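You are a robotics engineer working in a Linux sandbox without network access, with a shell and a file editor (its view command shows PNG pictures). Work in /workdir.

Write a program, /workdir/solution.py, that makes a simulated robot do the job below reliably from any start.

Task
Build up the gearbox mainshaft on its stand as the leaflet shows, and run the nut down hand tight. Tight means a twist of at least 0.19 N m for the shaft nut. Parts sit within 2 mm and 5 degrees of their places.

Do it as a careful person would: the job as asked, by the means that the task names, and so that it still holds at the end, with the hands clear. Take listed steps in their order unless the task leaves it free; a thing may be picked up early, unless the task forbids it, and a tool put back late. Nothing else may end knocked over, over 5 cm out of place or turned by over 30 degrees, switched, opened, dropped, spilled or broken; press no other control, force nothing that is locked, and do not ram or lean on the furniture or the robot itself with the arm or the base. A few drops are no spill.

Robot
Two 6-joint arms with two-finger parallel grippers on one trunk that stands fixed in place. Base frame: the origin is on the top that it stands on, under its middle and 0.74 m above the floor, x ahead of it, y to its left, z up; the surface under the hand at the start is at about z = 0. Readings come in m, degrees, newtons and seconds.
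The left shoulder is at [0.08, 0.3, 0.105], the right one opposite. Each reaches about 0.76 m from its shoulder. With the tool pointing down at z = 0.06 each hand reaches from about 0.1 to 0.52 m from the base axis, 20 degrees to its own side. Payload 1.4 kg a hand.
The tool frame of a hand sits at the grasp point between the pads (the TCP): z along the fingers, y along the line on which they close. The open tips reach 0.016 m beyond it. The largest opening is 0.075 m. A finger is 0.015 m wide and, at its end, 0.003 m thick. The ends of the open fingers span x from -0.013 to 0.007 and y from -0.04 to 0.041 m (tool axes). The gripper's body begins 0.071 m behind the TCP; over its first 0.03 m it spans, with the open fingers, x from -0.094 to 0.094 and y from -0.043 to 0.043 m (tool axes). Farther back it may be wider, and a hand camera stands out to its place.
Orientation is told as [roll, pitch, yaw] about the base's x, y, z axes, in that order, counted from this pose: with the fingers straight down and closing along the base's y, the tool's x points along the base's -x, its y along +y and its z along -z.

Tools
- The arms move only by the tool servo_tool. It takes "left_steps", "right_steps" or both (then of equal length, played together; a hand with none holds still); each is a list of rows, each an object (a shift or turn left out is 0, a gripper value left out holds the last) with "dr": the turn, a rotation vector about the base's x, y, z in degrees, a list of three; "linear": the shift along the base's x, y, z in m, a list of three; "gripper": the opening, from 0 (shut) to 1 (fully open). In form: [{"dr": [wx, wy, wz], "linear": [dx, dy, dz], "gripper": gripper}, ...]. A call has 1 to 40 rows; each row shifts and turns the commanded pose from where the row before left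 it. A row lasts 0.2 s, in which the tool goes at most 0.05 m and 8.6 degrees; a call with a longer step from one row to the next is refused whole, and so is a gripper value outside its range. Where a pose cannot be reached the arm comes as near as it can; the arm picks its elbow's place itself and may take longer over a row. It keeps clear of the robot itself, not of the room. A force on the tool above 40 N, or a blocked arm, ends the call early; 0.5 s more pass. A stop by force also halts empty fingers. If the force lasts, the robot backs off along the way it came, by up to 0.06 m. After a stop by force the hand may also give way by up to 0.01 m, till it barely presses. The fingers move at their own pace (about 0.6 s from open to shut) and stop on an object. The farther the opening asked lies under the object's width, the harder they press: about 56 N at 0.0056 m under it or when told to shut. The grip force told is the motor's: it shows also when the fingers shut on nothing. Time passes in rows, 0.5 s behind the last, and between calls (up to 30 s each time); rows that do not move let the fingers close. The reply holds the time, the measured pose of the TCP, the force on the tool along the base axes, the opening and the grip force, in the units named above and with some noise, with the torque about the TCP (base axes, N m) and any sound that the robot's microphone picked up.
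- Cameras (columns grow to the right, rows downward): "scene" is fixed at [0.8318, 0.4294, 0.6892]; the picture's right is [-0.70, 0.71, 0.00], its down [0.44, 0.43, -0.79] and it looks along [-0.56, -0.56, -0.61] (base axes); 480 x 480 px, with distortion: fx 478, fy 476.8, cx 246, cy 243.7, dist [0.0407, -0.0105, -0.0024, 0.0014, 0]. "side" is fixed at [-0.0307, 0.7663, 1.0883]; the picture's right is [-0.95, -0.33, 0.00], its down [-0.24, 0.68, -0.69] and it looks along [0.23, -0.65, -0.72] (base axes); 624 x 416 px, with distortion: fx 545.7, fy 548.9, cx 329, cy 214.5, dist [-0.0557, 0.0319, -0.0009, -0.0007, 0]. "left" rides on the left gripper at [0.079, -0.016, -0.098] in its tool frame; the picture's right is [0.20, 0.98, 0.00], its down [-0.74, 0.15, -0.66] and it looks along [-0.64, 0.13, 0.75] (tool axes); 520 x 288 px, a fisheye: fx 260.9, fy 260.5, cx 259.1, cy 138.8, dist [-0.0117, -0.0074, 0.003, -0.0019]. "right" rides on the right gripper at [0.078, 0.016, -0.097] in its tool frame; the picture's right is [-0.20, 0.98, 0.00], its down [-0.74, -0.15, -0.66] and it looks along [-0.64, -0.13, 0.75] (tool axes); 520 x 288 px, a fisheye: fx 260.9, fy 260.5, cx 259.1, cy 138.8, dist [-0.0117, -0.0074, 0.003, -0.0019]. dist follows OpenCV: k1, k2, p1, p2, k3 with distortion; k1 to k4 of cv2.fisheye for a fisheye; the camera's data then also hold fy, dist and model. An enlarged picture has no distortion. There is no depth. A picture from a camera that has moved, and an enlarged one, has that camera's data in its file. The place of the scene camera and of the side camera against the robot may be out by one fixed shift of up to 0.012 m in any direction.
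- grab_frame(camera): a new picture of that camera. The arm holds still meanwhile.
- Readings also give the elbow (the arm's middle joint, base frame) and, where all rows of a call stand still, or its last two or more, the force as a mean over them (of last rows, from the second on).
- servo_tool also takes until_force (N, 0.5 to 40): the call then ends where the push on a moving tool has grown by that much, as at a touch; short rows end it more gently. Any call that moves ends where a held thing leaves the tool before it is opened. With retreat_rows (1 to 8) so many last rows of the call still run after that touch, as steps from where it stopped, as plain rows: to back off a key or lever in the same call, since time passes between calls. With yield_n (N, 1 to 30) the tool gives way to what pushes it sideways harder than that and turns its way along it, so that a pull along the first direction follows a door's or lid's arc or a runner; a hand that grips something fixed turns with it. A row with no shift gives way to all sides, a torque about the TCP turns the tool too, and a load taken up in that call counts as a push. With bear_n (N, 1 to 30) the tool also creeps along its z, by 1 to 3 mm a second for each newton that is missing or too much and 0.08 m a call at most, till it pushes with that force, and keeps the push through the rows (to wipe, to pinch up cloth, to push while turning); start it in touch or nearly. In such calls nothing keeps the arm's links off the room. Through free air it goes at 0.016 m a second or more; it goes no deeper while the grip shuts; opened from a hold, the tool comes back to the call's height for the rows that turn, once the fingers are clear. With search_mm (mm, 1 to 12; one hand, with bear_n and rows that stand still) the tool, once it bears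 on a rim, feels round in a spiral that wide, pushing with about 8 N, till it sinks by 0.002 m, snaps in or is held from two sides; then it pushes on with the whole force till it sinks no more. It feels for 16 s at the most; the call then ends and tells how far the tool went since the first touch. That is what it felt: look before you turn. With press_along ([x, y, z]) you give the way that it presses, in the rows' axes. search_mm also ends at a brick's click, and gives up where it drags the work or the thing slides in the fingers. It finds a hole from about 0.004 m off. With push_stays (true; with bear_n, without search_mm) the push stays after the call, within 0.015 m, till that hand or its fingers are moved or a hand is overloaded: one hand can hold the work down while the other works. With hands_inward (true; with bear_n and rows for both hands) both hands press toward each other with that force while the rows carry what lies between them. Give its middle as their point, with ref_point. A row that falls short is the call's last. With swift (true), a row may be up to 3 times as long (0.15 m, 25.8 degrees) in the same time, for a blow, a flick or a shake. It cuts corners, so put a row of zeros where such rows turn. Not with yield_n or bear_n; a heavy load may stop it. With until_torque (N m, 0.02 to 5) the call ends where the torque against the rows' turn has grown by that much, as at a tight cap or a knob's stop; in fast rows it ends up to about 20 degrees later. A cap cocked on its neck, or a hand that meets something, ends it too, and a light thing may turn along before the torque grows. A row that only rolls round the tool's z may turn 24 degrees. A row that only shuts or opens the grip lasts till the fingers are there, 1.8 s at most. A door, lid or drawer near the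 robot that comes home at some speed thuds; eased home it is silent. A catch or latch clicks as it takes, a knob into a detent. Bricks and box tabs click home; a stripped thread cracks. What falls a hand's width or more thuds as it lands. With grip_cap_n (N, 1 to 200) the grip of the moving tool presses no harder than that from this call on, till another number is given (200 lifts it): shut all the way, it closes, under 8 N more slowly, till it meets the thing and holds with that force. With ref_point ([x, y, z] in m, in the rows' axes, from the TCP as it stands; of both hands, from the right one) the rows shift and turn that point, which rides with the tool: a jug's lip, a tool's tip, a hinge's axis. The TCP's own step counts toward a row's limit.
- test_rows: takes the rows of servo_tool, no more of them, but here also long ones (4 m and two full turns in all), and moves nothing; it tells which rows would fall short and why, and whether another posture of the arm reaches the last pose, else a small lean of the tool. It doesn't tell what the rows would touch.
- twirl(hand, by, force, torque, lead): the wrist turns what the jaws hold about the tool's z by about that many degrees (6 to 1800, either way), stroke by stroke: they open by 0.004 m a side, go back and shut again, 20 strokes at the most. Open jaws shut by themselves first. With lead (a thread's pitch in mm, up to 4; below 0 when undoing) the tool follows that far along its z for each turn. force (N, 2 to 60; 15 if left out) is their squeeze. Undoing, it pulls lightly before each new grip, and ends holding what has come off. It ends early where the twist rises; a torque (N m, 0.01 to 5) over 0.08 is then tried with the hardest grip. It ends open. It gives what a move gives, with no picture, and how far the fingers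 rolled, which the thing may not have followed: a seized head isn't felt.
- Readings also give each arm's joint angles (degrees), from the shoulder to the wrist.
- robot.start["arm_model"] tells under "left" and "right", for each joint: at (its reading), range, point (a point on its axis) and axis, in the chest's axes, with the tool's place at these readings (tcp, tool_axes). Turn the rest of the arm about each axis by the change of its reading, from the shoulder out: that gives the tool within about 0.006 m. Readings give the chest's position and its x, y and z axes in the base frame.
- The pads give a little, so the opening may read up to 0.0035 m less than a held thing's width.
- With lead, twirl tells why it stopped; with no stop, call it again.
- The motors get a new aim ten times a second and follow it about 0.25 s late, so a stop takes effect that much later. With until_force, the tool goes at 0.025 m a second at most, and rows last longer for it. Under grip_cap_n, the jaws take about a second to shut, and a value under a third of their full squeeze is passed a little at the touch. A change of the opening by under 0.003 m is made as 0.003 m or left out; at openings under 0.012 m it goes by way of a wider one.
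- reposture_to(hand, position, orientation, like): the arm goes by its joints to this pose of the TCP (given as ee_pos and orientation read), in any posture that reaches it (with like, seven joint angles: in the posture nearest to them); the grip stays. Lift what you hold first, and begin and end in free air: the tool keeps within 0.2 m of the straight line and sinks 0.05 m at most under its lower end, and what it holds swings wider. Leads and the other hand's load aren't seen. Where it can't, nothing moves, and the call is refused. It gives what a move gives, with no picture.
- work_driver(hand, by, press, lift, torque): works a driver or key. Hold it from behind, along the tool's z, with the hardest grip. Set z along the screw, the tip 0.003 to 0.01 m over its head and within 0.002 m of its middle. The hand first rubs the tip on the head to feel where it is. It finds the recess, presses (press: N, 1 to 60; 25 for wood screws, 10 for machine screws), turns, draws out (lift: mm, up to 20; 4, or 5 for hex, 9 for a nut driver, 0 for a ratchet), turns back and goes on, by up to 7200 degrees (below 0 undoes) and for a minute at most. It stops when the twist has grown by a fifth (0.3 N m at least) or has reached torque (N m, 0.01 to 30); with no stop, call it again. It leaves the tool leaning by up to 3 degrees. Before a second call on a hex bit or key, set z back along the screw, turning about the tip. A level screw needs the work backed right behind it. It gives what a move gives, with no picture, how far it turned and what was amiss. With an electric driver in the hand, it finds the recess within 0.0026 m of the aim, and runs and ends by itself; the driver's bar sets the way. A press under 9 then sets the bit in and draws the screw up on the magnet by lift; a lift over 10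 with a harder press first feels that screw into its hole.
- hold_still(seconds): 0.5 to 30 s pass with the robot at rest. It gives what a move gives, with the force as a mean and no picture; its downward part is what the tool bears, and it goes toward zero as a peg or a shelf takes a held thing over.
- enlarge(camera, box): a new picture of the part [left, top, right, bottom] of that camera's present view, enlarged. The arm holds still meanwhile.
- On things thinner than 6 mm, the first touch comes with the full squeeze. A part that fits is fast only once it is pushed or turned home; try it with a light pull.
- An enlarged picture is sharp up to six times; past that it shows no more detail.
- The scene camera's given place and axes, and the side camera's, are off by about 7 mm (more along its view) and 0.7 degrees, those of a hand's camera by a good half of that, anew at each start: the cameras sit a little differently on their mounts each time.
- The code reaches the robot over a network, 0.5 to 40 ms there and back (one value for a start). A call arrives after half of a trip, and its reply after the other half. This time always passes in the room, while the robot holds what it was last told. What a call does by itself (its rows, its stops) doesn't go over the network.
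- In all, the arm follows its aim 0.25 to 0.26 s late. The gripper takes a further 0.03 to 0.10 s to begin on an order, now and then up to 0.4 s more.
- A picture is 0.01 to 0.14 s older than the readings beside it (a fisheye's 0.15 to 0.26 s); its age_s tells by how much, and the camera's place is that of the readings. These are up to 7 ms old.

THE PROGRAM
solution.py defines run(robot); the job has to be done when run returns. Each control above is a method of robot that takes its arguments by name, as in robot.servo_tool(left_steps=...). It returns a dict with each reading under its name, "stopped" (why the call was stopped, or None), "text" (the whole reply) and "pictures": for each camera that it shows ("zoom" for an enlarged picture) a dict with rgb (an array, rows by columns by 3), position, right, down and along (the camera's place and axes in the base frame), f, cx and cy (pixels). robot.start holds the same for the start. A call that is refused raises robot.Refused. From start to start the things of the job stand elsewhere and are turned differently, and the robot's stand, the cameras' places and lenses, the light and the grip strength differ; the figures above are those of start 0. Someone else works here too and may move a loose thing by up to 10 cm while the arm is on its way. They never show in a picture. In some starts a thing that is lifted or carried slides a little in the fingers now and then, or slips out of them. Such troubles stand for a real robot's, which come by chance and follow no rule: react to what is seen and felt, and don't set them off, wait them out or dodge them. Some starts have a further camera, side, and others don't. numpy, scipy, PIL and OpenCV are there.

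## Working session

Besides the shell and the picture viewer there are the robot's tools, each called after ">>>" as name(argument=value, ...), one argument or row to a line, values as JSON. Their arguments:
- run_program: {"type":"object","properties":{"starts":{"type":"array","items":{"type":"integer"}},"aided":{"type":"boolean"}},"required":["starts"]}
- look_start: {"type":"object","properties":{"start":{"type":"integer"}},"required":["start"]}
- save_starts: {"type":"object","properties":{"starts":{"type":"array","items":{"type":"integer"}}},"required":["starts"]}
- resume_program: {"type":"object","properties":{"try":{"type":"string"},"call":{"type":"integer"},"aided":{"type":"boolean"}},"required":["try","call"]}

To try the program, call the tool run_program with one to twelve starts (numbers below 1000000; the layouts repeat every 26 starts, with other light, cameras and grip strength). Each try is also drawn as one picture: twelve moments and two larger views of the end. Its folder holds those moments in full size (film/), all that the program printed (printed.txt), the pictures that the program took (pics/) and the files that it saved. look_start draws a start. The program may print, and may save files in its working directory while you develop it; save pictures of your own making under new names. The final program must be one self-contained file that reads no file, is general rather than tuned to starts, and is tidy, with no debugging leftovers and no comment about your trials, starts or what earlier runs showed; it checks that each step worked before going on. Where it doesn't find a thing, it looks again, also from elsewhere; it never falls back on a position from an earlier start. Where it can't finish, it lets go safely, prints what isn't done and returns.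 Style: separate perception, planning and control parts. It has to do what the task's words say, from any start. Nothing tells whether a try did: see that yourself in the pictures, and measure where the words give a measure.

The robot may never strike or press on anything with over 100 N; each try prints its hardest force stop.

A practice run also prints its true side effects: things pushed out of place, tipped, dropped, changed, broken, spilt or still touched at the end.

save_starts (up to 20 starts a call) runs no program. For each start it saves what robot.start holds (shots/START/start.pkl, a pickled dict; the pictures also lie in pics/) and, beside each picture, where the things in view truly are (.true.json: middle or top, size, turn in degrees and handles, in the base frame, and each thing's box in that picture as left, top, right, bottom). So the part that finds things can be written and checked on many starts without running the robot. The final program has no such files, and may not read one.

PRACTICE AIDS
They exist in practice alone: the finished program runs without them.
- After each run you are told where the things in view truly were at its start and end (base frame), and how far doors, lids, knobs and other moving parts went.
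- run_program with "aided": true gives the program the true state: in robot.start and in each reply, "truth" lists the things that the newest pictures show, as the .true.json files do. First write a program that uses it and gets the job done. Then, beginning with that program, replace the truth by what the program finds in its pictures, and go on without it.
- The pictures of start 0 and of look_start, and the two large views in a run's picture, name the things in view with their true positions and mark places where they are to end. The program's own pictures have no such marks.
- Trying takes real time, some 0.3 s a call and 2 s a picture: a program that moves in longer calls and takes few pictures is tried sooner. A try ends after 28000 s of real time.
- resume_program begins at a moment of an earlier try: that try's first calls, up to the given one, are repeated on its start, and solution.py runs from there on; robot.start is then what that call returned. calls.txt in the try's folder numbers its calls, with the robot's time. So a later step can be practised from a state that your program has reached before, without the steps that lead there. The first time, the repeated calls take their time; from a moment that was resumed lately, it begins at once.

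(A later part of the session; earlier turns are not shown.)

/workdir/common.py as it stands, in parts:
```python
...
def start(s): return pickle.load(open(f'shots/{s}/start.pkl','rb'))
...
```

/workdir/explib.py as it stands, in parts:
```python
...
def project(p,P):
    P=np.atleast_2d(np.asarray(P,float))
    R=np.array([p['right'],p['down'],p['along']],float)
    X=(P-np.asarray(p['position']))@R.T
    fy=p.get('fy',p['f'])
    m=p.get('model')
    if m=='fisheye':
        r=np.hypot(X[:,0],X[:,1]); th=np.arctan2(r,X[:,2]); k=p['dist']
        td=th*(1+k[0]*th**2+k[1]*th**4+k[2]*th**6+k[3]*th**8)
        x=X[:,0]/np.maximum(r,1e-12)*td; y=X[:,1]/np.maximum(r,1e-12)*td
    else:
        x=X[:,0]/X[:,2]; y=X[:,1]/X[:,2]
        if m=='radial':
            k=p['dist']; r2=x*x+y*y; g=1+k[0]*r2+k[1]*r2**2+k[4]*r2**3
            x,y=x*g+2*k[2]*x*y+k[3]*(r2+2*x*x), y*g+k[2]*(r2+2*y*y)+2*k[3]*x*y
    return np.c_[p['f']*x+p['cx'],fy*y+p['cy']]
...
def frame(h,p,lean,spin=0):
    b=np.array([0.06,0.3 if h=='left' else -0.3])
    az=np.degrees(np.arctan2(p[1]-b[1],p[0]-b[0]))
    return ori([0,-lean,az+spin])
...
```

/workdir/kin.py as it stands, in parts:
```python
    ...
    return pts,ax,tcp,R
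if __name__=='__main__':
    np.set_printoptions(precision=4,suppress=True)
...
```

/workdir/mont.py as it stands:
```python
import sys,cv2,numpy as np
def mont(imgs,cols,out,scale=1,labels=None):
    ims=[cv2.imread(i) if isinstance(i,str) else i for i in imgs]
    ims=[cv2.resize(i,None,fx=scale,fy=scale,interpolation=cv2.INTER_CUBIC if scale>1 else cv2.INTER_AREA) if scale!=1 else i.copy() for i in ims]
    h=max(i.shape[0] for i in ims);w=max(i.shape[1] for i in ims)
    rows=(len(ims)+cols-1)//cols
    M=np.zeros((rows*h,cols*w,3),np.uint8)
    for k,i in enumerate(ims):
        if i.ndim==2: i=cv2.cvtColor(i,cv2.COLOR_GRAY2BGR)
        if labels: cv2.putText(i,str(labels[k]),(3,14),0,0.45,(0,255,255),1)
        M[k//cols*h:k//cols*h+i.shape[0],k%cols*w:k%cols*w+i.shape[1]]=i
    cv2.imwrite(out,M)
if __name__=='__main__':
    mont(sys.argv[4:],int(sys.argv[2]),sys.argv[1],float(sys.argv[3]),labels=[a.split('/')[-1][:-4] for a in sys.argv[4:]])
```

View /workdir/v/a.png

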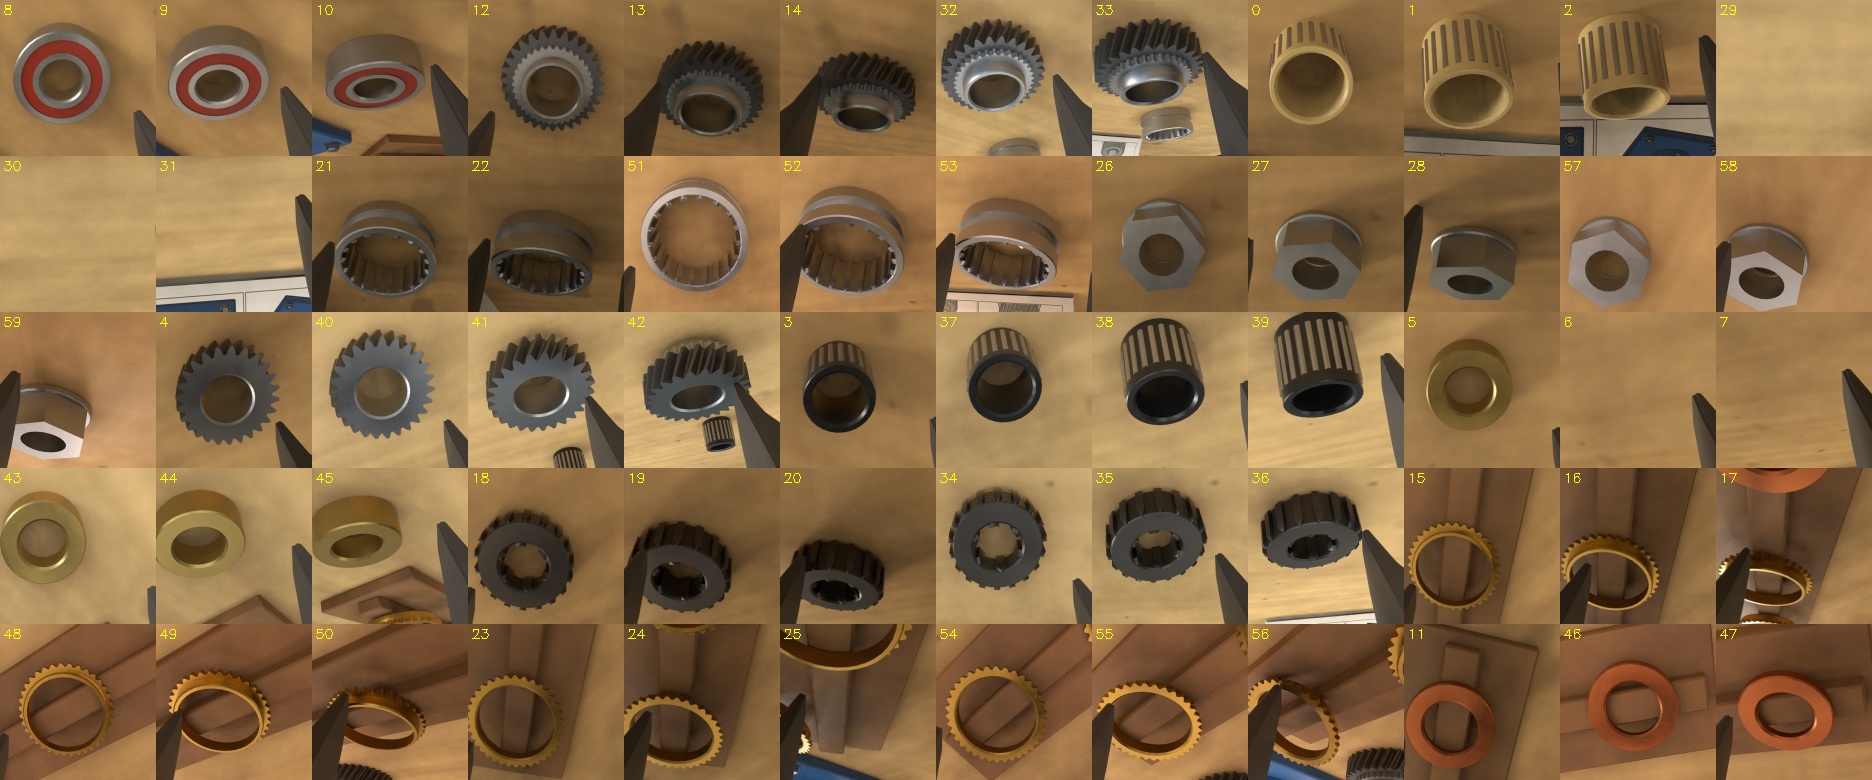

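```bash
cd /workdir; python3 - <<'E'
import pickle,cv2,numpy as np
from mont import mont
A=pickle.load(open('runs/007_start3/parts.pkl','rb'))+pickle.load(open('runs/007_start21/parts.pkl','rb'))
g=lambda i:(255*(A[i][4]['rgb'][::-1,::-1,::-1]/255.)**0.7).astype(np.uint8)
idx=[32,33,34,35,51,52,26,28,49,55,41,39]
mont([g(i) for i in idx],4,'v/a.png',0.9,labels=[str(i) for i in idx])
E
```

```text
(no output)
```

View /workdir/v/a.png

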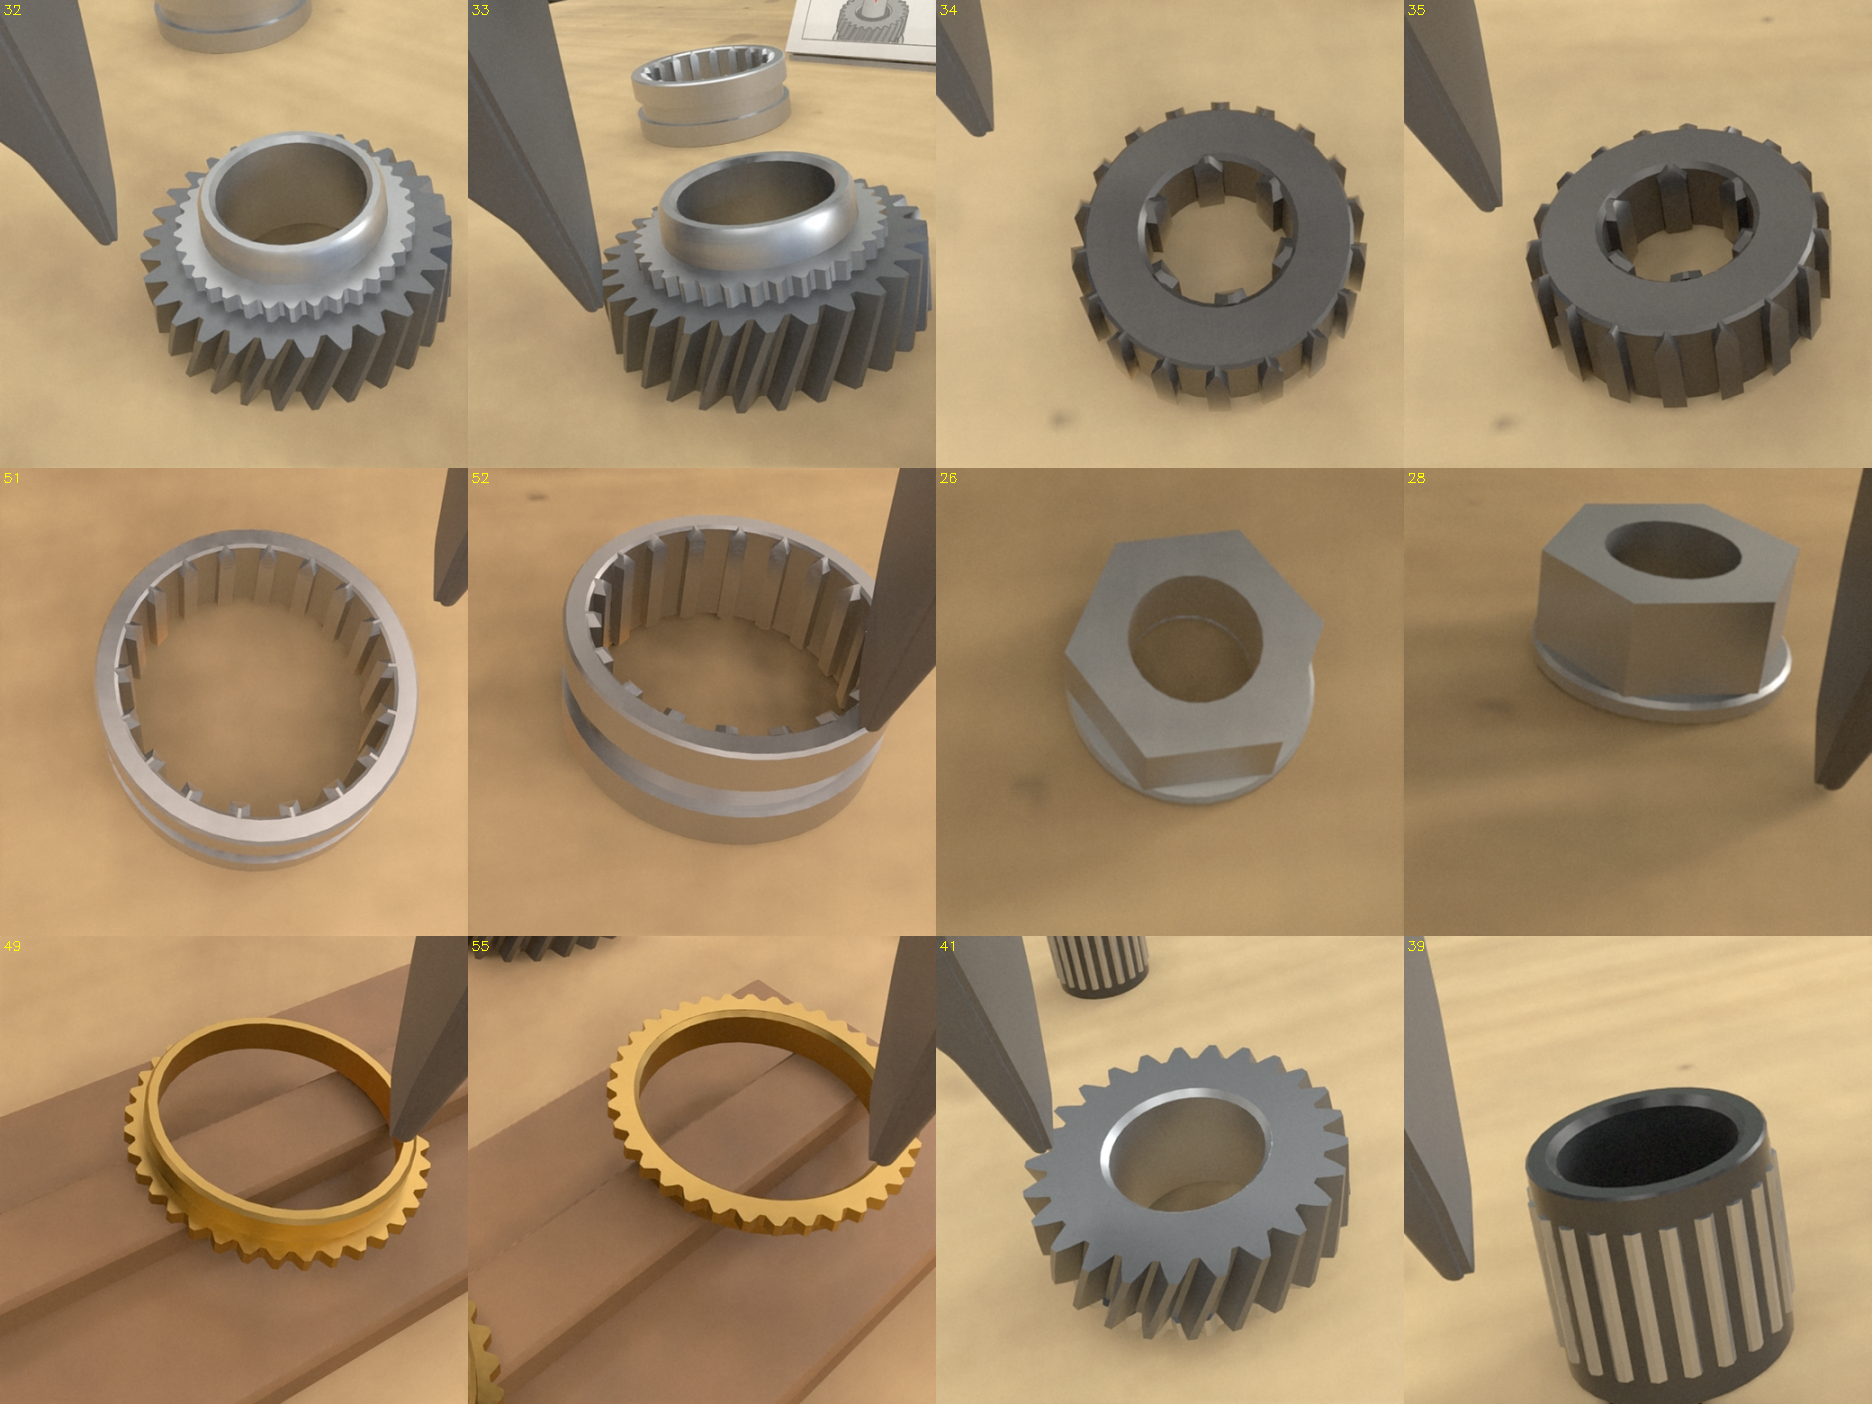

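```bash
cd /workdir; mkdir -p src; cat > src/a_head.py <<'E'
"""Build up the gearbox mainshaft on its stand and run the nut down hand tight."""
import itertools
from dataclasses import dataclass, field

import cv2
import numpy as np
from scipy.optimize import linear_sum_assignment
from scipy.spatial.transform import Rotation

MM = 0.001
DEG = np.pi / 180
UP = np.array([0.0, 0.0, 1.0])
HANDS = ("left", "right")


# ======================================================================================
# Geometry
# ======================================================================================
def unit(v):
    v = np.asarray(v, float)
    return v / np.maximum(np.linalg.norm(v, axis=-1, keepdims=True), 1e-12)


def turn(vector):
    """The rotation matrix of a rotation vector."""
    return Rotation.from_rotvec(vector).as_matrix()


def turn_vector(matrix):
    return Rotation.from_matrix(matrix).as_rotvec()


def swing(a, b):
    """The shortest rotation vector that takes direction a to direction b."""
    axis = np.cross(a, b)
    return unit(axis) * np.arctan2(np.linalg.norm(axis), np.dot(a, b))


def wrap(angle, period=2 * np.pi):
    return (angle + period / 2) % period - period / 2


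def heading(angle):
    return np.array([np.cos(angle), np.sin(angle), 0.0])


class Pose:
    """A rigid placement: rotation R, then shift p."""

    def __init__(self, p=(0, 0, 0), R=None):
        self.p = np.array(p, float)
        self.R = np.eye(3) if R is None else np.array(R, float)

    def __matmul__(self, other):
        return Pose(self.p + self.R @ other.p, self.R @ other.R)

    def __call__(self, points):
        return np.asarray(points, float) @ self.R.T + self.p

    @property
    def inv(self):
        return Pose(-self.R.T @ self.p, self.R.T)

    @property
    def axis(self):
        return self.R[:, 2]

    @property
    def yaw(self):
        return np.arctan2(self.R[1, 0] - self.R[0, 1], self.R[0, 0] + self.R[1, 1])

    def moved(self, step):
        """Shifted by step[:3] and turned about its own origin by step[3:], in the outer axes."""
        return Pose(self.p + step[:3], turn(step[3:]) @ self.R)

    def shifted(self, shift):
        return Pose(self.p + shift, self.R)

    def spun(self, angle):
        """Turned about its own z."""
        return Pose(self.p, self.R @ turn(UP * angle))

    def minus(self, other):
        """The step that moves other onto this pose."""
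        return np.r_[self.p - other.p, turn_vector(self.R @ other.R.T)]


E
cat > src/b_shape.py <<'E'
# ======================================================================================
# Perception: models of the things
# ======================================================================================
class Shape:
    """The edges of a turned thing, given in mm about its own z.

    profile: its section (r, z), which hides what lies behind it; rings: circular edges (r, z);
    walls: cones (r0, z0, r1, z1) that show an outline; lines: straight edges (from, to);
    symmetry: how often the straight edges repeat in one turn.
    """
    CELL = 0.25 * MM

    def __init__(self, profile, rings=(), walls=(), lines=(), symmetry=0, spacing=1.5):
        self.symmetry = symmetry
        self.profile = np.array(profile, float) * MM
        self.radius, self.height = self.profile.max(0)
        cells = np.zeros((int(self.height / self.CELL) + 5, int(self.radius / self.CELL) + 5), np.uint8)
        cv2.fillPoly(cells, [np.round((self.profile / self.CELL + (0, 2)) * 16).astype(np.int32)], 1, shift=4)
        self.solid = cv2.erode(cells, np.ones((5, 5), np.uint8)) > 0
        points, tangents = [np.zeros((0, 3))], [np.zeros((0, 3))]
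        for r, z in rings:
            a = np.linspace(0, 2 * np.pi, 8 * int(r * 0.8 / spacing + 1), endpoint=False)
            points.append(np.c_[r * np.cos(a), r * np.sin(a), z + 0 * a])
            tangents.append(np.c_[-np.sin(a), np.cos(a), 0 * a])
        self.round_count = sum(map(len, points))
        for a, b in np.reshape(lines, (-1, 2, 3)):
            n = int(np.linalg.norm(b - a) / spacing + 0.7) or 1
            points.append(a + (np.arange(n)[:, None] + 0.5) / n * (b - a))
            tangents.append(np.tile(unit(b - a), (n, 1)))
        self.points, self.tangents = np.vstack(points) * MM, np.vstack(tangents)
        rows = []
        for r0, z0, r1, z1 in walls:
            n = int(abs(z1 - z0) / spacing * 1.5 + 0.7) or 1
            for t in (np.arange(n) + 0.5) / n:
                rows += [((r0 + t * (r1 - r0)) * MM, (z0 + t * (z1 - z0)) * MM, (r1 - r0) / (z1 - z0), s) for s in (1, -1)]
        self.walls = np.reshape(rows, (-1, 4))

    def edges(self, eye, round_only=False):
        """Points and tangents of all edges and outlines for a camera at eye (own axes)."""
        r, z, slope, side = self.walls.T
        cosine = (r + slope * (eye[2] - z)) / max(np.hypot(eye[0], eye[1]), 1e-6)
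        a = np.arctan2(eye[1], eye[0]) + side * np.arccos(np.clip(cosine, -1, 1))
        count = self.round_count if round_only else None
        return (np.vstack([self.points[:count], np.c_[r * np.cos(a), r * np.sin(a), z]]),
                np.vstack([self.tangents[:count], unit(np.c_[slope * np.cos(a), slope * np.sin(a), 1 + 0 * a])]))

    def hides(self, points, eye):
        """Which points (own axes) lie behind the thing, seen from eye."""
        way = unit(eye - points)
        flat = np.maximum((way[:, :2] ** 2).sum(1), 1e-9)
        nearest = -(points[:, :2] * way[:, :2]).sum(1) / flat
        half = np.sqrt(np.maximum(nearest ** 2 + (self.radius ** 2 - (points[:, :2] ** 2).sum(1)) / flat, 0))
        levels = (np.array([[0], [self.height]]) - points[:, 2]) / np.where(abs(way[:, 2]) < 1e-9, 1e-9, way[:, 2])
        first = np.maximum(np.maximum(nearest - half, levels.min(0)), 0)
        last = np.minimum(np.minimum(nearest + half, levels.max(0)), np.linalg.norm(eye - points, axis=1))
        t = first[:, None] + (last - first)[:, None] * np.linspace(0.01, 0.99, 36)
        x, y, z = (points[:, k, None] + t * way[:, k, None] for k in range(3))
        rows = np.clip(z / self.CELL + 2.5, 0, self.solid.shape[0] - 1).astype(int)
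        columns = np.clip(np.hypot(x, y) / self.CELL + 0.5, 0, self.solid.shape[1] - 1).astype(int)
        return self.solid[rows, columns].any(1) & (last > first)


def polar(r, angle, z):
    return (r * np.cos(angle), r * np.sin(angle), z)


def repeated(count, *strokes):
    """Straight edges (r, angle in pitches, z to the same), repeated evenly round z."""
    pitch = 2 * np.pi / count
    return [(polar(r0, (k + a0) * pitch, z0), polar(r1, (k + a1) * pitch, z1))
            for k in range(count) for r0, a0, z0, r1, a1, z1 in strokes]


def teeth(count, root, tip, z, foot=0.4, top=0.12, phase=0.0):
    """The flanks and tips of a toothed rim in the plane z."""
    return repeated(count, (root, phase - foot, z, tip, phase - top, z), (root, phase + foot, z, tip, phase + top, z),
                    (tip, phase - top, z, tip, phase + top, z))


E
cat > src/c_view.py <<'E'
# ======================================================================================
# Perception: pictures and fitting models to them
# ======================================================================================
class View:
    """A picture with its lens; pose is where the camera is believed to be in the base frame."""

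    def __init__(self, picture):
        self.rgb = picture["rgb"]
        self.size = np.array(self.rgb.shape[1::-1])
        self.focal = np.array([picture["f"], picture.get("fy", picture["f"])], float)
        self.centre = np.array([picture["cx"], picture["cy"]], float)
        self.model, self.dist = picture.get("model"), picture.get("dist")
        axes = np.array([picture["right"], picture["down"], picture["along"]], float).T
        self.pose = Pose(picture["position"], Rotation.from_matrix(axes).as_matrix())
        self.cache = {}

    def pixels(self, points):
        """Where points given in the camera's axes fall in the picture."""
        flat, depth = points[..., :2], points[..., 2:]
        k = self.dist
        if self.model == "fisheye":
            r = np.maximum(np.linalg.norm(flat, axis=-1, keepdims=True), 1e-12)
            a = np.arctan2(r, depth)
            s = np.minimum(a * a, 1.7)
            xy = flat / r * a * (1 + s * (k[0] + s * (k[1] + s * (k[2] + s * k[3]))))
        else:
            xy = flat / np.maximum(depth, 1e-6)
            if self.model == "radial":
                x, y = np.clip(xy[..., 0], -1.5, 1.5), np.clip(xy[..., 1], -1.5, 1.5)
                s = x * x + y * y
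                gain = 1 + s * (k[0] + s * (k[1] + s * k[4]))
                xy = np.stack([x * gain + 2 * k[2] * x * y + k[3] * (s + 2 * x * x),
                               y * gain + 2 * k[3] * x * y + k[2] * (s + 2 * y * y)], -1)
        return xy * self.focal + self.centre

    def project(self, points):
        return self.pixels(self.pose.inv(points))

    def inside(self, pixels, border=2):
        return ((pixels >= border) & (pixels <= self.size - 1 - border)).all(-1)

    def gradients(self, blur):
        """The colour structure tensor (xx, xy, yy), scaled by the grain of the picture."""
        if blur not in self.cache:
            r, g, b = cv2.split(cv2.GaussianBlur(np.log(self.rgb.astype(np.float32) + 20), (0, 0), blur))
            channels = cv2.merge([(r + g + b) / 3, 0.9 * (r - b), 0.9 * (r + b - 2 * g)])
            dx, dy = (cv2.Scharr(channels, -1, *order, scale=blur / 32) for order in ((1, 0), (0, 1)))
            tensor = cv2.merge([(dx * dx).sum(2), (dx * dy).sum(2), (dy * dy).sum(2)])
            grain = np.sqrt(np.percentile(tensor[::4, ::4, 0] + tensor[::4, ::4, 2], 35))
            self.cache[blur] = tensor / np.float32(0.004 + 1.5 * grain) ** 2
        return self.cache[blur]

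    def contrast(self, pixels, normals, blur):
        """How strongly the picture changes across (and not along) edges with these normals."""
        xx, xy, yy = np.moveaxis(cv2.remap(self.gradients(blur), pixels.astype(np.float32), None, cv2.INTER_LINEAR), -1, 0)
        nx, ny = normals[..., 0], normals[..., 1]
        across = np.maximum(xx * nx * nx + 2 * xy * nx * ny + yy * ny * ny, 0)
        return np.maximum(np.sqrt(across) - 1.5 * np.sqrt(np.maximum(xx + yy - across, 0)), 0)


@dataclass
class Fit:
    """A thing's pose in a camera's axes, what the picture tells of it, and how well its edges match."""
    pose: Pose
    information: np.ndarray
    score: float
    count: int


def visible_edges(view, shape, pose, blockers=(), round_only=False):
    """The edge points that the camera can see (camera axes), their pixels and their normals."""
    eye = pose.inv.p
    points, tangents = shape.edges(eye, round_only)
    seen = ~shape.hides(points, eye)
    points, tangents = pose(points[seen]), tangents[seen] @ pose.R.T
    pixels = view.pixels(points)
    along = view.pixels(points + 1e-4 * tangents) - pixels
    seen = view.inside(pixels, 3) & (np.linalg.norm(along, axis=1) * points[:, 2] > 0.25e-4 * view.focal[0])
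    for other, place in blockers:
        seen &= ~other.hides(place.inv(points), place.inv.p)
    return points[seen], pixels[seen], unit(along[seen, ::-1] * (1, -1))


def edge_candidates(view, pixels, normals, reach, blur):
    """The strongest edges on each search line: their offsets along it, and how distinct they are."""
    offsets = np.arange(-int(reach / blur * 1.6) - 2, int(reach / blur * 1.6) + 3) * blur / 1.6
    c = view.contrast(pixels[:, None] + offsets[:, None] * normals[:, None], normals[:, None], blur)
    before, here, after = c[:, :-2], c[:, 1:-1], c[:, 2:]
    peak = np.where((here >= before) & (here > after), here, 0)
    exact = offsets[1:-1] + np.clip(0.5 * (after - before) / np.maximum(2 * here - before - after, 1e-9), -0.5, 0.5) * blur / 1.6
    best = np.argsort(-peak, axis=1)[:, :4]
    strength = np.take_along_axis(peak, best, 1)
    return np.take_along_axis(exact, best, 1), strength ** 2 / (strength ** 2 + 4) * strength / (strength + 0.4 * strength[:, :1] + 1e-9) * 1.4


def pose_jacobian(view, pose, points, pixels, normals):
    """How each edge point moves along its normal with a step of the pose."""
    shift = np.stack([((view.pixels(points + 1e-5 * e) - pixels) * normals).sum(1) / 1e-5 for e in np.eye(3)], 1)
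    return np.hstack([shift, np.cross(points - pose.p, shift)])


def refine(view, shape, pose, prior, spread, blockers=(), reaches=(8, 4, 2), round_only=False):
    """Pull a model onto the edges near it; prior is the expected pose and spread its covariance."""
    trust = np.linalg.inv(spread)
    fit = Fit(pose, np.zeros((6, 6)), 0.0, 0)
    for reach in reaches:
        points, pixels, normals = visible_edges(view, shape, pose, blockers, round_only)
        if len(points) < 12:
            return Fit(pose, np.zeros((6, 6)), 0.0, 0)
        offsets, quality = edge_candidates(view, pixels, normals, 1.5 * reach + 1, 1.0 if reach < 6 else 1.6)
        jacobian = pose_jacobian(view, pose, points, pixels, normals)
        known, step = pose.minus(prior), np.zeros(6)
        for width in reach * np.array([0.7, 0.55, 0.45, 0.35, 0.35]):
            miss = offsets - (jacobian @ step)[:, None]
            match = quality * np.exp(-0.5 * (miss / width) ** 2)
            share = match / (match.sum(1, keepdims=True) + 0.15)
            information = (jacobian.T * share.sum(1)) @ jacobian / (2.5 * width) ** 2
            pull = jacobian.T @ (share * miss).sum(1) / (2.5 * width) ** 2
            step += np.linalg.solve(information + trust, pull - trust @ (known + step))
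        pose = pose.moved(step)
        fit = Fit(pose, information, float(match.max(1).mean()), len(points))
    return fit


E
cat > lib.py <<'E'
import glob,pickle,json
for _f in sorted(glob.glob('/workdir/src/*.py')): exec(compile(open(_f).read(),_f,'exec'))
from mont import mont
np.set_printoptions(precision=4,suppress=True,linewidth=200)
def loadpic(f):
    p=json.load(open(f[:-4]+'.json')); p['rgb']=cv2.imread(f)[...,::-1].copy(); return p
def overlay(view,items,scale=2,gamma=0.7,blockers=(),im=None):
    if im is None:
        im=(255*(view.rgb[...,::-1]/255.)**gamma).astype(np.uint8)
        im=cv2.resize(im,None,fx=scale,fy=scale,interpolation=cv2.INTER_CUBIC)
    for k,(shape,pose) in enumerate(items):
        P,px,n=visible_edges(view,shape,pose,blockers)
        for u in px: cv2.circle(im,tuple(np.round(((u+.5)*scale-.5)*16).astype(int)),14,[(0,0,255),(0,255,0),(255,0,255),(255,255,0)][k%4],-1,cv2.LINE_AA,4)
    return im
E
cat > t3.py <<'E'
from lib import *
v=View(loadpic('runs/003_start1/pics/011_zoom.png'))
def ray(u): return v.pose.R@np.r_[(np.array(u)-v.centre)/v.focal,1]
def onz(u,z): d=ray(u); return v.pose.p+d*(z-v.pose.p[2])/d[2]
C=[onz(u,0.008) for u in [(49,287),(423,311),(226,445)]]
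print(C,np.linalg.norm(C[0]-C[2]),np.linalg.norm(C[1]-C[2])); c=(C[0]+C[1])/2; print(c,np.degrees(np.arctan2(*(C[0]-C[2])[1::-1])))
zs=np.arange(0,0.2,0.0005); px=v.project(np.c_[np.tile(c[:2],(len(zs),1)),zs])
for name,row in dict(bossfoot=300,bosstop=262,collartop=235,jtop=190,spl=160,shoulder=80,thr=62,top=46).items():
    i=np.argmin(abs(px[:,1]-row)); print(name,zs[i],px[i])
im=cv2.resize(v.rgb[20:360,150:330,::-1],None,fx=3,fy=3,interpolation=cv2.INTER_CUBIC)
for z,u in zip(zs,px):
    if round(z*2000)%20==0:
        q=(int((u[0]-150)*3),int((u[1]-20)*3)); cv2.circle(im,q,2,(0,0,255),-1); cv2.putText(im,'%d'%round(z*1000),(q[0]+130,q[1]+4),0,.5,(0,255,0))
cv2.imwrite('v/a.png',im)
E
python3 t3.py
```

```text
[array([0.246, 0.068, 0.008]), array([ 0.3649, -0.0516,  0.008 ]), array([ 0.2457, -0.0523,  0.008 ])] 0.12023993707041547 0.11918063836470093
[0.3055 0.0082 0.008 ] 89.8244967755135
bossfoot 0.0075 [235.0242 299.7025]
bosstop 0.032 [236.6916 261.7596]
collartop 0.049 [237.8787 234.7476]
jtop 0.0765 [239.8534 189.8126]
spl 0.094 [241.1464 160.3884]
shoulder 0.14 [244.6886  79.7832]
thr 0.15 [245.4875  61.6043]
top 0.1585 [246.175  45.96 ]
```

View /workdir/v/a.png

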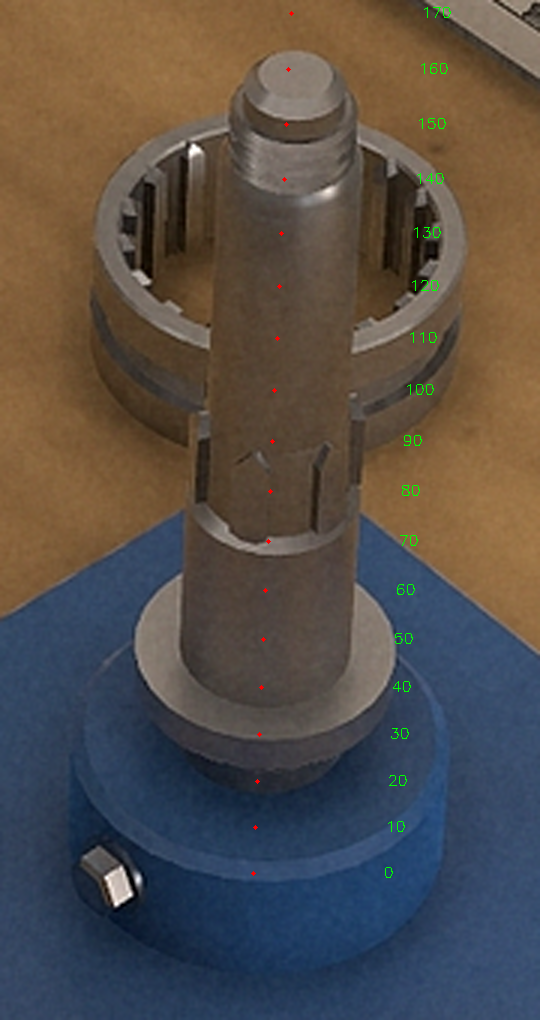

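```bash
cd /workdir; python3 - <<'E'
from lib import *
F=pickle.load(open('runs/007_start21/fing.pkl','rb'))
ims=[]
for i in (0,1,3,4,5,7):
    h,r,f,z=F[i]
    v=View(z)
    tool=Pose(r[h+'_ee_pos'],Rotation.from_euler('xyz',r[h+'_orientation'],degrees=True).as_matrix()@np.diag([-1.,1,-1]))
    m=tool.inv@v.pose; print(h,r[h+'_width'],m.p,m.R.T.ravel(),z['f'],z['cx'],z['cy'],z['rgb'].shape)
    im=(255*(z['rgb'][...,::-1]/255.)**0.45).astype(np.uint8).copy()
    w=r[h+'_width']/2
    for s in(1,-1):
        for x in(-0.013,0.007):
            u=v.project(tool(np.array([[x,s*w,0.016],[x,s*w,0]])))
            for q in u: cv2.circle(im,tuple(q.astype(int)),2,(0,0,255),-1)
    ims.append(im)
mont(ims,3,'v/a.png')
E
```

```text
right 0.0749 [ 0.0787  0.0165 -0.0994] [-0.2038  0.979  -0.0011 -0.7386 -0.1545 -0.6561 -0.6426 -0.1329  0.7546] 411.8 257.6 191.0 (520, 520, 3)
right 0.0451 [ 0.0788  0.0165 -0.0994] [-0.2034  0.9791 -0.0013 -0.7384 -0.1543 -0.6565 -0.643  -0.1326  0.7543] 411.8 257.6 191.0 (520, 520, 3)
right 0.0 [ 0.0788  0.0165 -0.0989] [-0.2038  0.979  -0.0014 -0.7377 -0.1545 -0.6573 -0.6437 -0.1329  0.7536] 411.8 257.6 191.0 (520, 520, 3)
left 0.0749 [ 0.079  -0.0167 -0.098 ] [ 0.2018  0.9794 -0.0004 -0.7377  0.1517 -0.6578 -0.6442  0.1331  0.7532] 411.8 257.6 191.0 (520, 520, 3)
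left 0.0451 [ 0.0788 -0.0168 -0.0981] [ 0.2024  0.9793 -0.0007 -0.7381  0.1521 -0.6573 -0.6436  0.1336  0.7536] 411.8 257.6 191.0 (520, 520, 3)
left 0.0 [ 0.079  -0.0166 -0.098 ] [ 0.2027  0.9792 -0.0006 -0.7376  0.1523 -0.6578 -0.6441  0.1338  0.7532] 411.8 257.6 191.0 (520, 520, 3)
```

View /workdir/v/a.png

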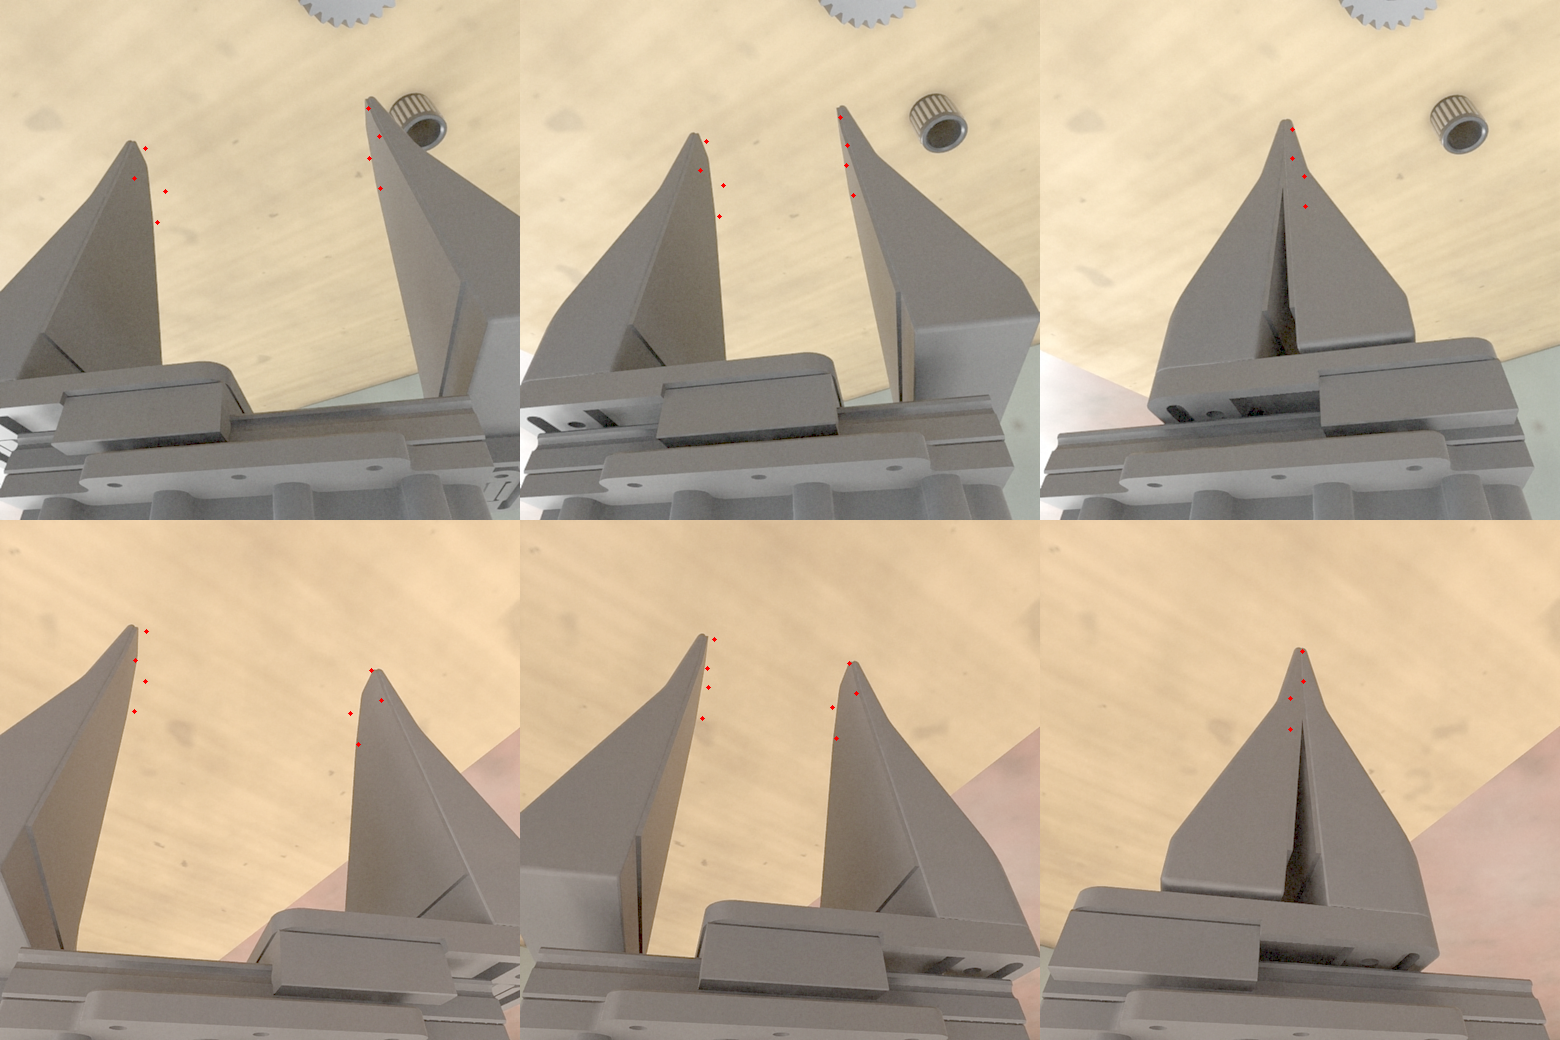

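```bash
cd /workdir; python3 - <<'E'
from lib import *
DOWN=np.diag([-1.,1,-1])
for h in HANDS:
  rows=[];ims=[]
  for s in range(40):
    S=pickle.load(open(f'shots/{s}/start.pkl','rb')); p=S['pictures'][h]; v=View(p)
    tool=Pose(S[h+'_ee_pos'],Rotation.from_euler('xyz',S[h+'_orientation'],degrees=True).as_matrix()@DOWN)
    m=tool.inv@v.pose
    if s==0: m0=m
    g=cv2.GaussianBlur(p['rgb'][...,0].astype(np.float32),(0,0),0.8); 
    mask=(g<0.55*np.median(g[60:110,230:290])).astype(np.uint8)
    n,l=cv2.connectedComponents(mask); k=l[280,260]; t=[]
    for a,b in((165,235),(300,365)):
        ys,xs=np.nonzero(l[:,a:b]==k); i=np.argmin(ys); t+=[xs[ys<=ys[i]+1].mean()+a,ys[i]]
    rows.append(np.r_[m.p*1000,np.degrees(m.minus(m0)[3:]),t,p['f'],p['cx'],p['cy']])
  rows=np.array(rows); print(rows[:12].round(1)); print(np.median(rows,0).round(2)); print(rows.std(0).round(2))
E
```

```text
Traceback (most recent call last):
  File "<stdin>", line 14, in <module>
ValueError: attempt to get argmin of an empty sequence
```

```bash
cd /workdir; python3 - <<'E'
from lib import *
DOWN=np.diag([-1.,1,-1])
ims=[]
for h in HANDS:
  rows=[];acc=[]
  for s in range(40):
    S=pickle.load(open(f'shots/{s}/start.pkl','rb')); p=S['pictures'][h]; v=View(p)
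    tool=Pose(S[h+'_ee_pos'],Rotation.from_euler('xyz',S[h+'_orientation'],degrees=True).as_matrix()@DOWN)
    m=tool.inv@v.pose
    if s==0: m0=m; print(m0.R.T)
    rows.append(np.r_[m.p*1000,np.degrees(m.minus(m0)[3:]),p['f'],p['cx'],p['cy']])
    acc.append(p['rgb'][...,::-1].astype(float))
  rows=np.array(rows); print(rows[:5].round(1)); print(np.mean(rows,0).round(2)); print(rows.std(0).round(2))
  ims.append((255*(np.mean(acc,0)/255)**.6).astype(np.uint8)[60:,100:420])
mont(ims,2,'v/a.png',2.5)
E
```

```text
[[ 0.2032  0.9791  0.0008]
 [-0.7381  0.1537 -0.6569]
 [-0.6434  0.1329  0.754 ]]
[[ 79.1 -16.1 -98.    0.    0.    0.  260.9 259.1 138.8]
 [ 78.  -16.1 -98.1   0.   -0.1  -0.  260.9 259.1 138.8]
 [ 78.  -16.4 -98.1  -0.1   0.1   0.  260.9 259.1 138.8]
 [ 78.2 -16.7 -97.7  -0.1   0.1   0.2 260.9 259.1 138.8]
 [ 78.3 -16.2 -98.    0.    0.1  -0.  260.9 259.1 138.8]]
[ 78.56 -16.34 -98.04  -0.04   0.03   0.02 260.9  259.1  138.8 ]
[0.35 0.33 0.15 0.07 0.06 0.05 0.   0.   0.  ]
[[-0.2024  0.9793 -0.0008]
 [-0.737  -0.1529 -0.6583]
 [-0.6448 -0.1326  0.7527]]
[[ 77.8  16.2 -98.6   0.    0.    0.  260.9 259.1 138.8]
 [ 78.9  16.5 -98.8   0.   -0.   -0.  260.9 259.1 138.8]
 [ 78.5  16.3 -99.1   0.    0.1   0.  260.9 259.1 138.8]
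 [ 78.9  16.2 -98.8  -0.    0.2   0.1 260.9 259.1 138.8]
 [ 78.4  16.  -99.1   0.1   0.2  -0.  260.9 259.1 138.8]]
[ 78.61  16.35 -99.07   0.02   0.13   0.04 260.9  259.1  138.8 ]
[0.23 0.22 0.24 0.07 0.06 0.04 0.   0.   0.  ]
```

View /workdir/v/a.png

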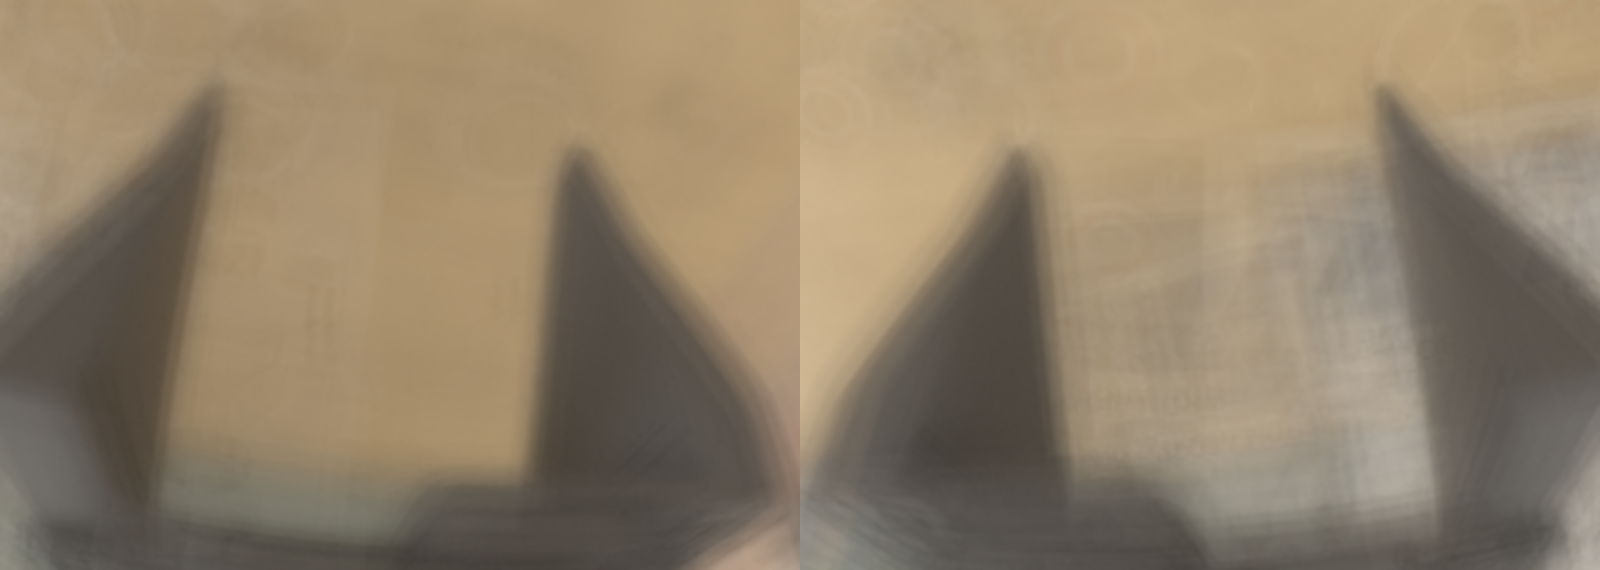

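```bash
cd /workdir; cat > t4.py <<'E'
from lib import *
from scipy.optimize import least_squares
DOWN=np.diag([-1.,1,-1])
def nominal(h):
    s=1 if h=='right' else -1
    R=np.array([[-s*0.2030,0.9792,0],[-0.7378,-s*0.1530,-0.6574],[-0.6438,-s*0.1335,0.7535]]).T
    return Pose([0.0786,s*0.01635,-0.0985],Rotation.from_matrix(R).as_matrix())
F=pickle.load(open('runs/007_start21/fing.pkl','rb'))
obs={'tip':[(0,-1,131,141),(1,-1,175,133),(3,-1,245,120),(0,1,371,97),(1,1,321,106),(4,-1,132,106),(4,1,378,150),(5,-1,183,113),(5,1,335,142),(7,1,263,128)],
'back':[(0,-1,147,163),(1,-1,188,157),(0,1,365,123),(1,1,316,130),(4,-1,138,133),(4,1,362,173),(5,1,320,167)],
'knee':[(0,-1,97,192),(1,-1,143,185),(3,-1,223,178),(0,1,425,148),(1,1,357,155),(3,1,266,169),(4,-1,82,159),(4,1,420,220),(5,-1,144,168),(5,1,368,200),(7,-1,240,188),(7,1,284,188)],
'kink':[(0,-1,48,335),(1,-1,112,325),(3,-1,228,312),(0,1,463,281),(1,1,380,291),(4,-1,30,308),(4,1,468,355),(5,-1,119,317),(5,1,400,346)],
'knee2':[(1,-1,45,298),(3,-1,140,297),(1,1,502,279),(3,1,367,297),(5,1,480,337),(7,-1,130,317),(7,1,374,332)],
'top':[(3,-1,128,342),(1,1,519,315),(3,1,374,340),(7,-1,121,363)],
}
names=list(obs)
def res(x):
    out=[]
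    M={h:nominal(h).moved(x[6*k:6*k+6]*[MM,MM,MM,DEG,DEG,DEG]) for k,h in enumerate(HANDS)}
    for j,n in enumerate(names):
        P=x[12+3*j:15+3*j]*MM
        for i,s,u,v in obs[n]:
            h,r,f,z=F[i]; V=View(z); Q=np.array([P[0],s*(P[1]+r[h+'_width']/2),P[2]])
            out+=list(V.pixels(M[h].inv(Q))-(u,v))
    return np.r_[out,x[:12]/np.tile([2,2,2,.3,.3,.3],2)]
if __name__=='__main__':
    r=least_squares(res,np.zeros(12+3*len(names)),loss='soft_l1'); print(r.x[:12].reshape(2,6)); print(np.abs(r.fun).mean())
    for j,n in enumerate(names): print(n,r.x[12+3*j:15+3*j].round(1))
    for i,s,u,v in [(0,-1,161,362),(1,-1,205,358),(0,1,424,398),(4,-1,76,428),(4,1,346,390)]:
        h,rr,f,z=F[i]; V=View(z); k=HANDS.index(h); M=nominal(h).moved(r.x[6*k:6*k+6]*[MM,MM,MM,DEG,DEG,DEG])
        d=M.R@np.r_[(np.array([u,v])-V.centre)/V.focal,1]; print((M.p+d*(s*rr[h+'_width']/2-M.p[1])/d[1])*1000)
E
python3 t4.py
```

```text
[[-0.2382  1.0023  2.4188 -0.4124  0.2485 -0.127 ]
 [ 0.2384  0.2428 -2.4189 -0.1694 -0.2478  0.1034]]
2.517077195326582
tip [13.7  0.4  8.8]
back [ 6.1 -2.2  6.3]
knee [ 13.    6.  -16.9]
kink [ 12.8   2.8 -57.2]
knee2 [  7.1  24.6 -51.1]
top [ 11.1  23.3 -63.9]
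[-35.576  -37.45   -40.4273]
[-33.2375 -22.55   -41.8816]
[-45.3447  37.45   -53.71  ]
[-46.3517 -37.45   -54.935 ]
[-40.7412  37.45   -41.5287]
```

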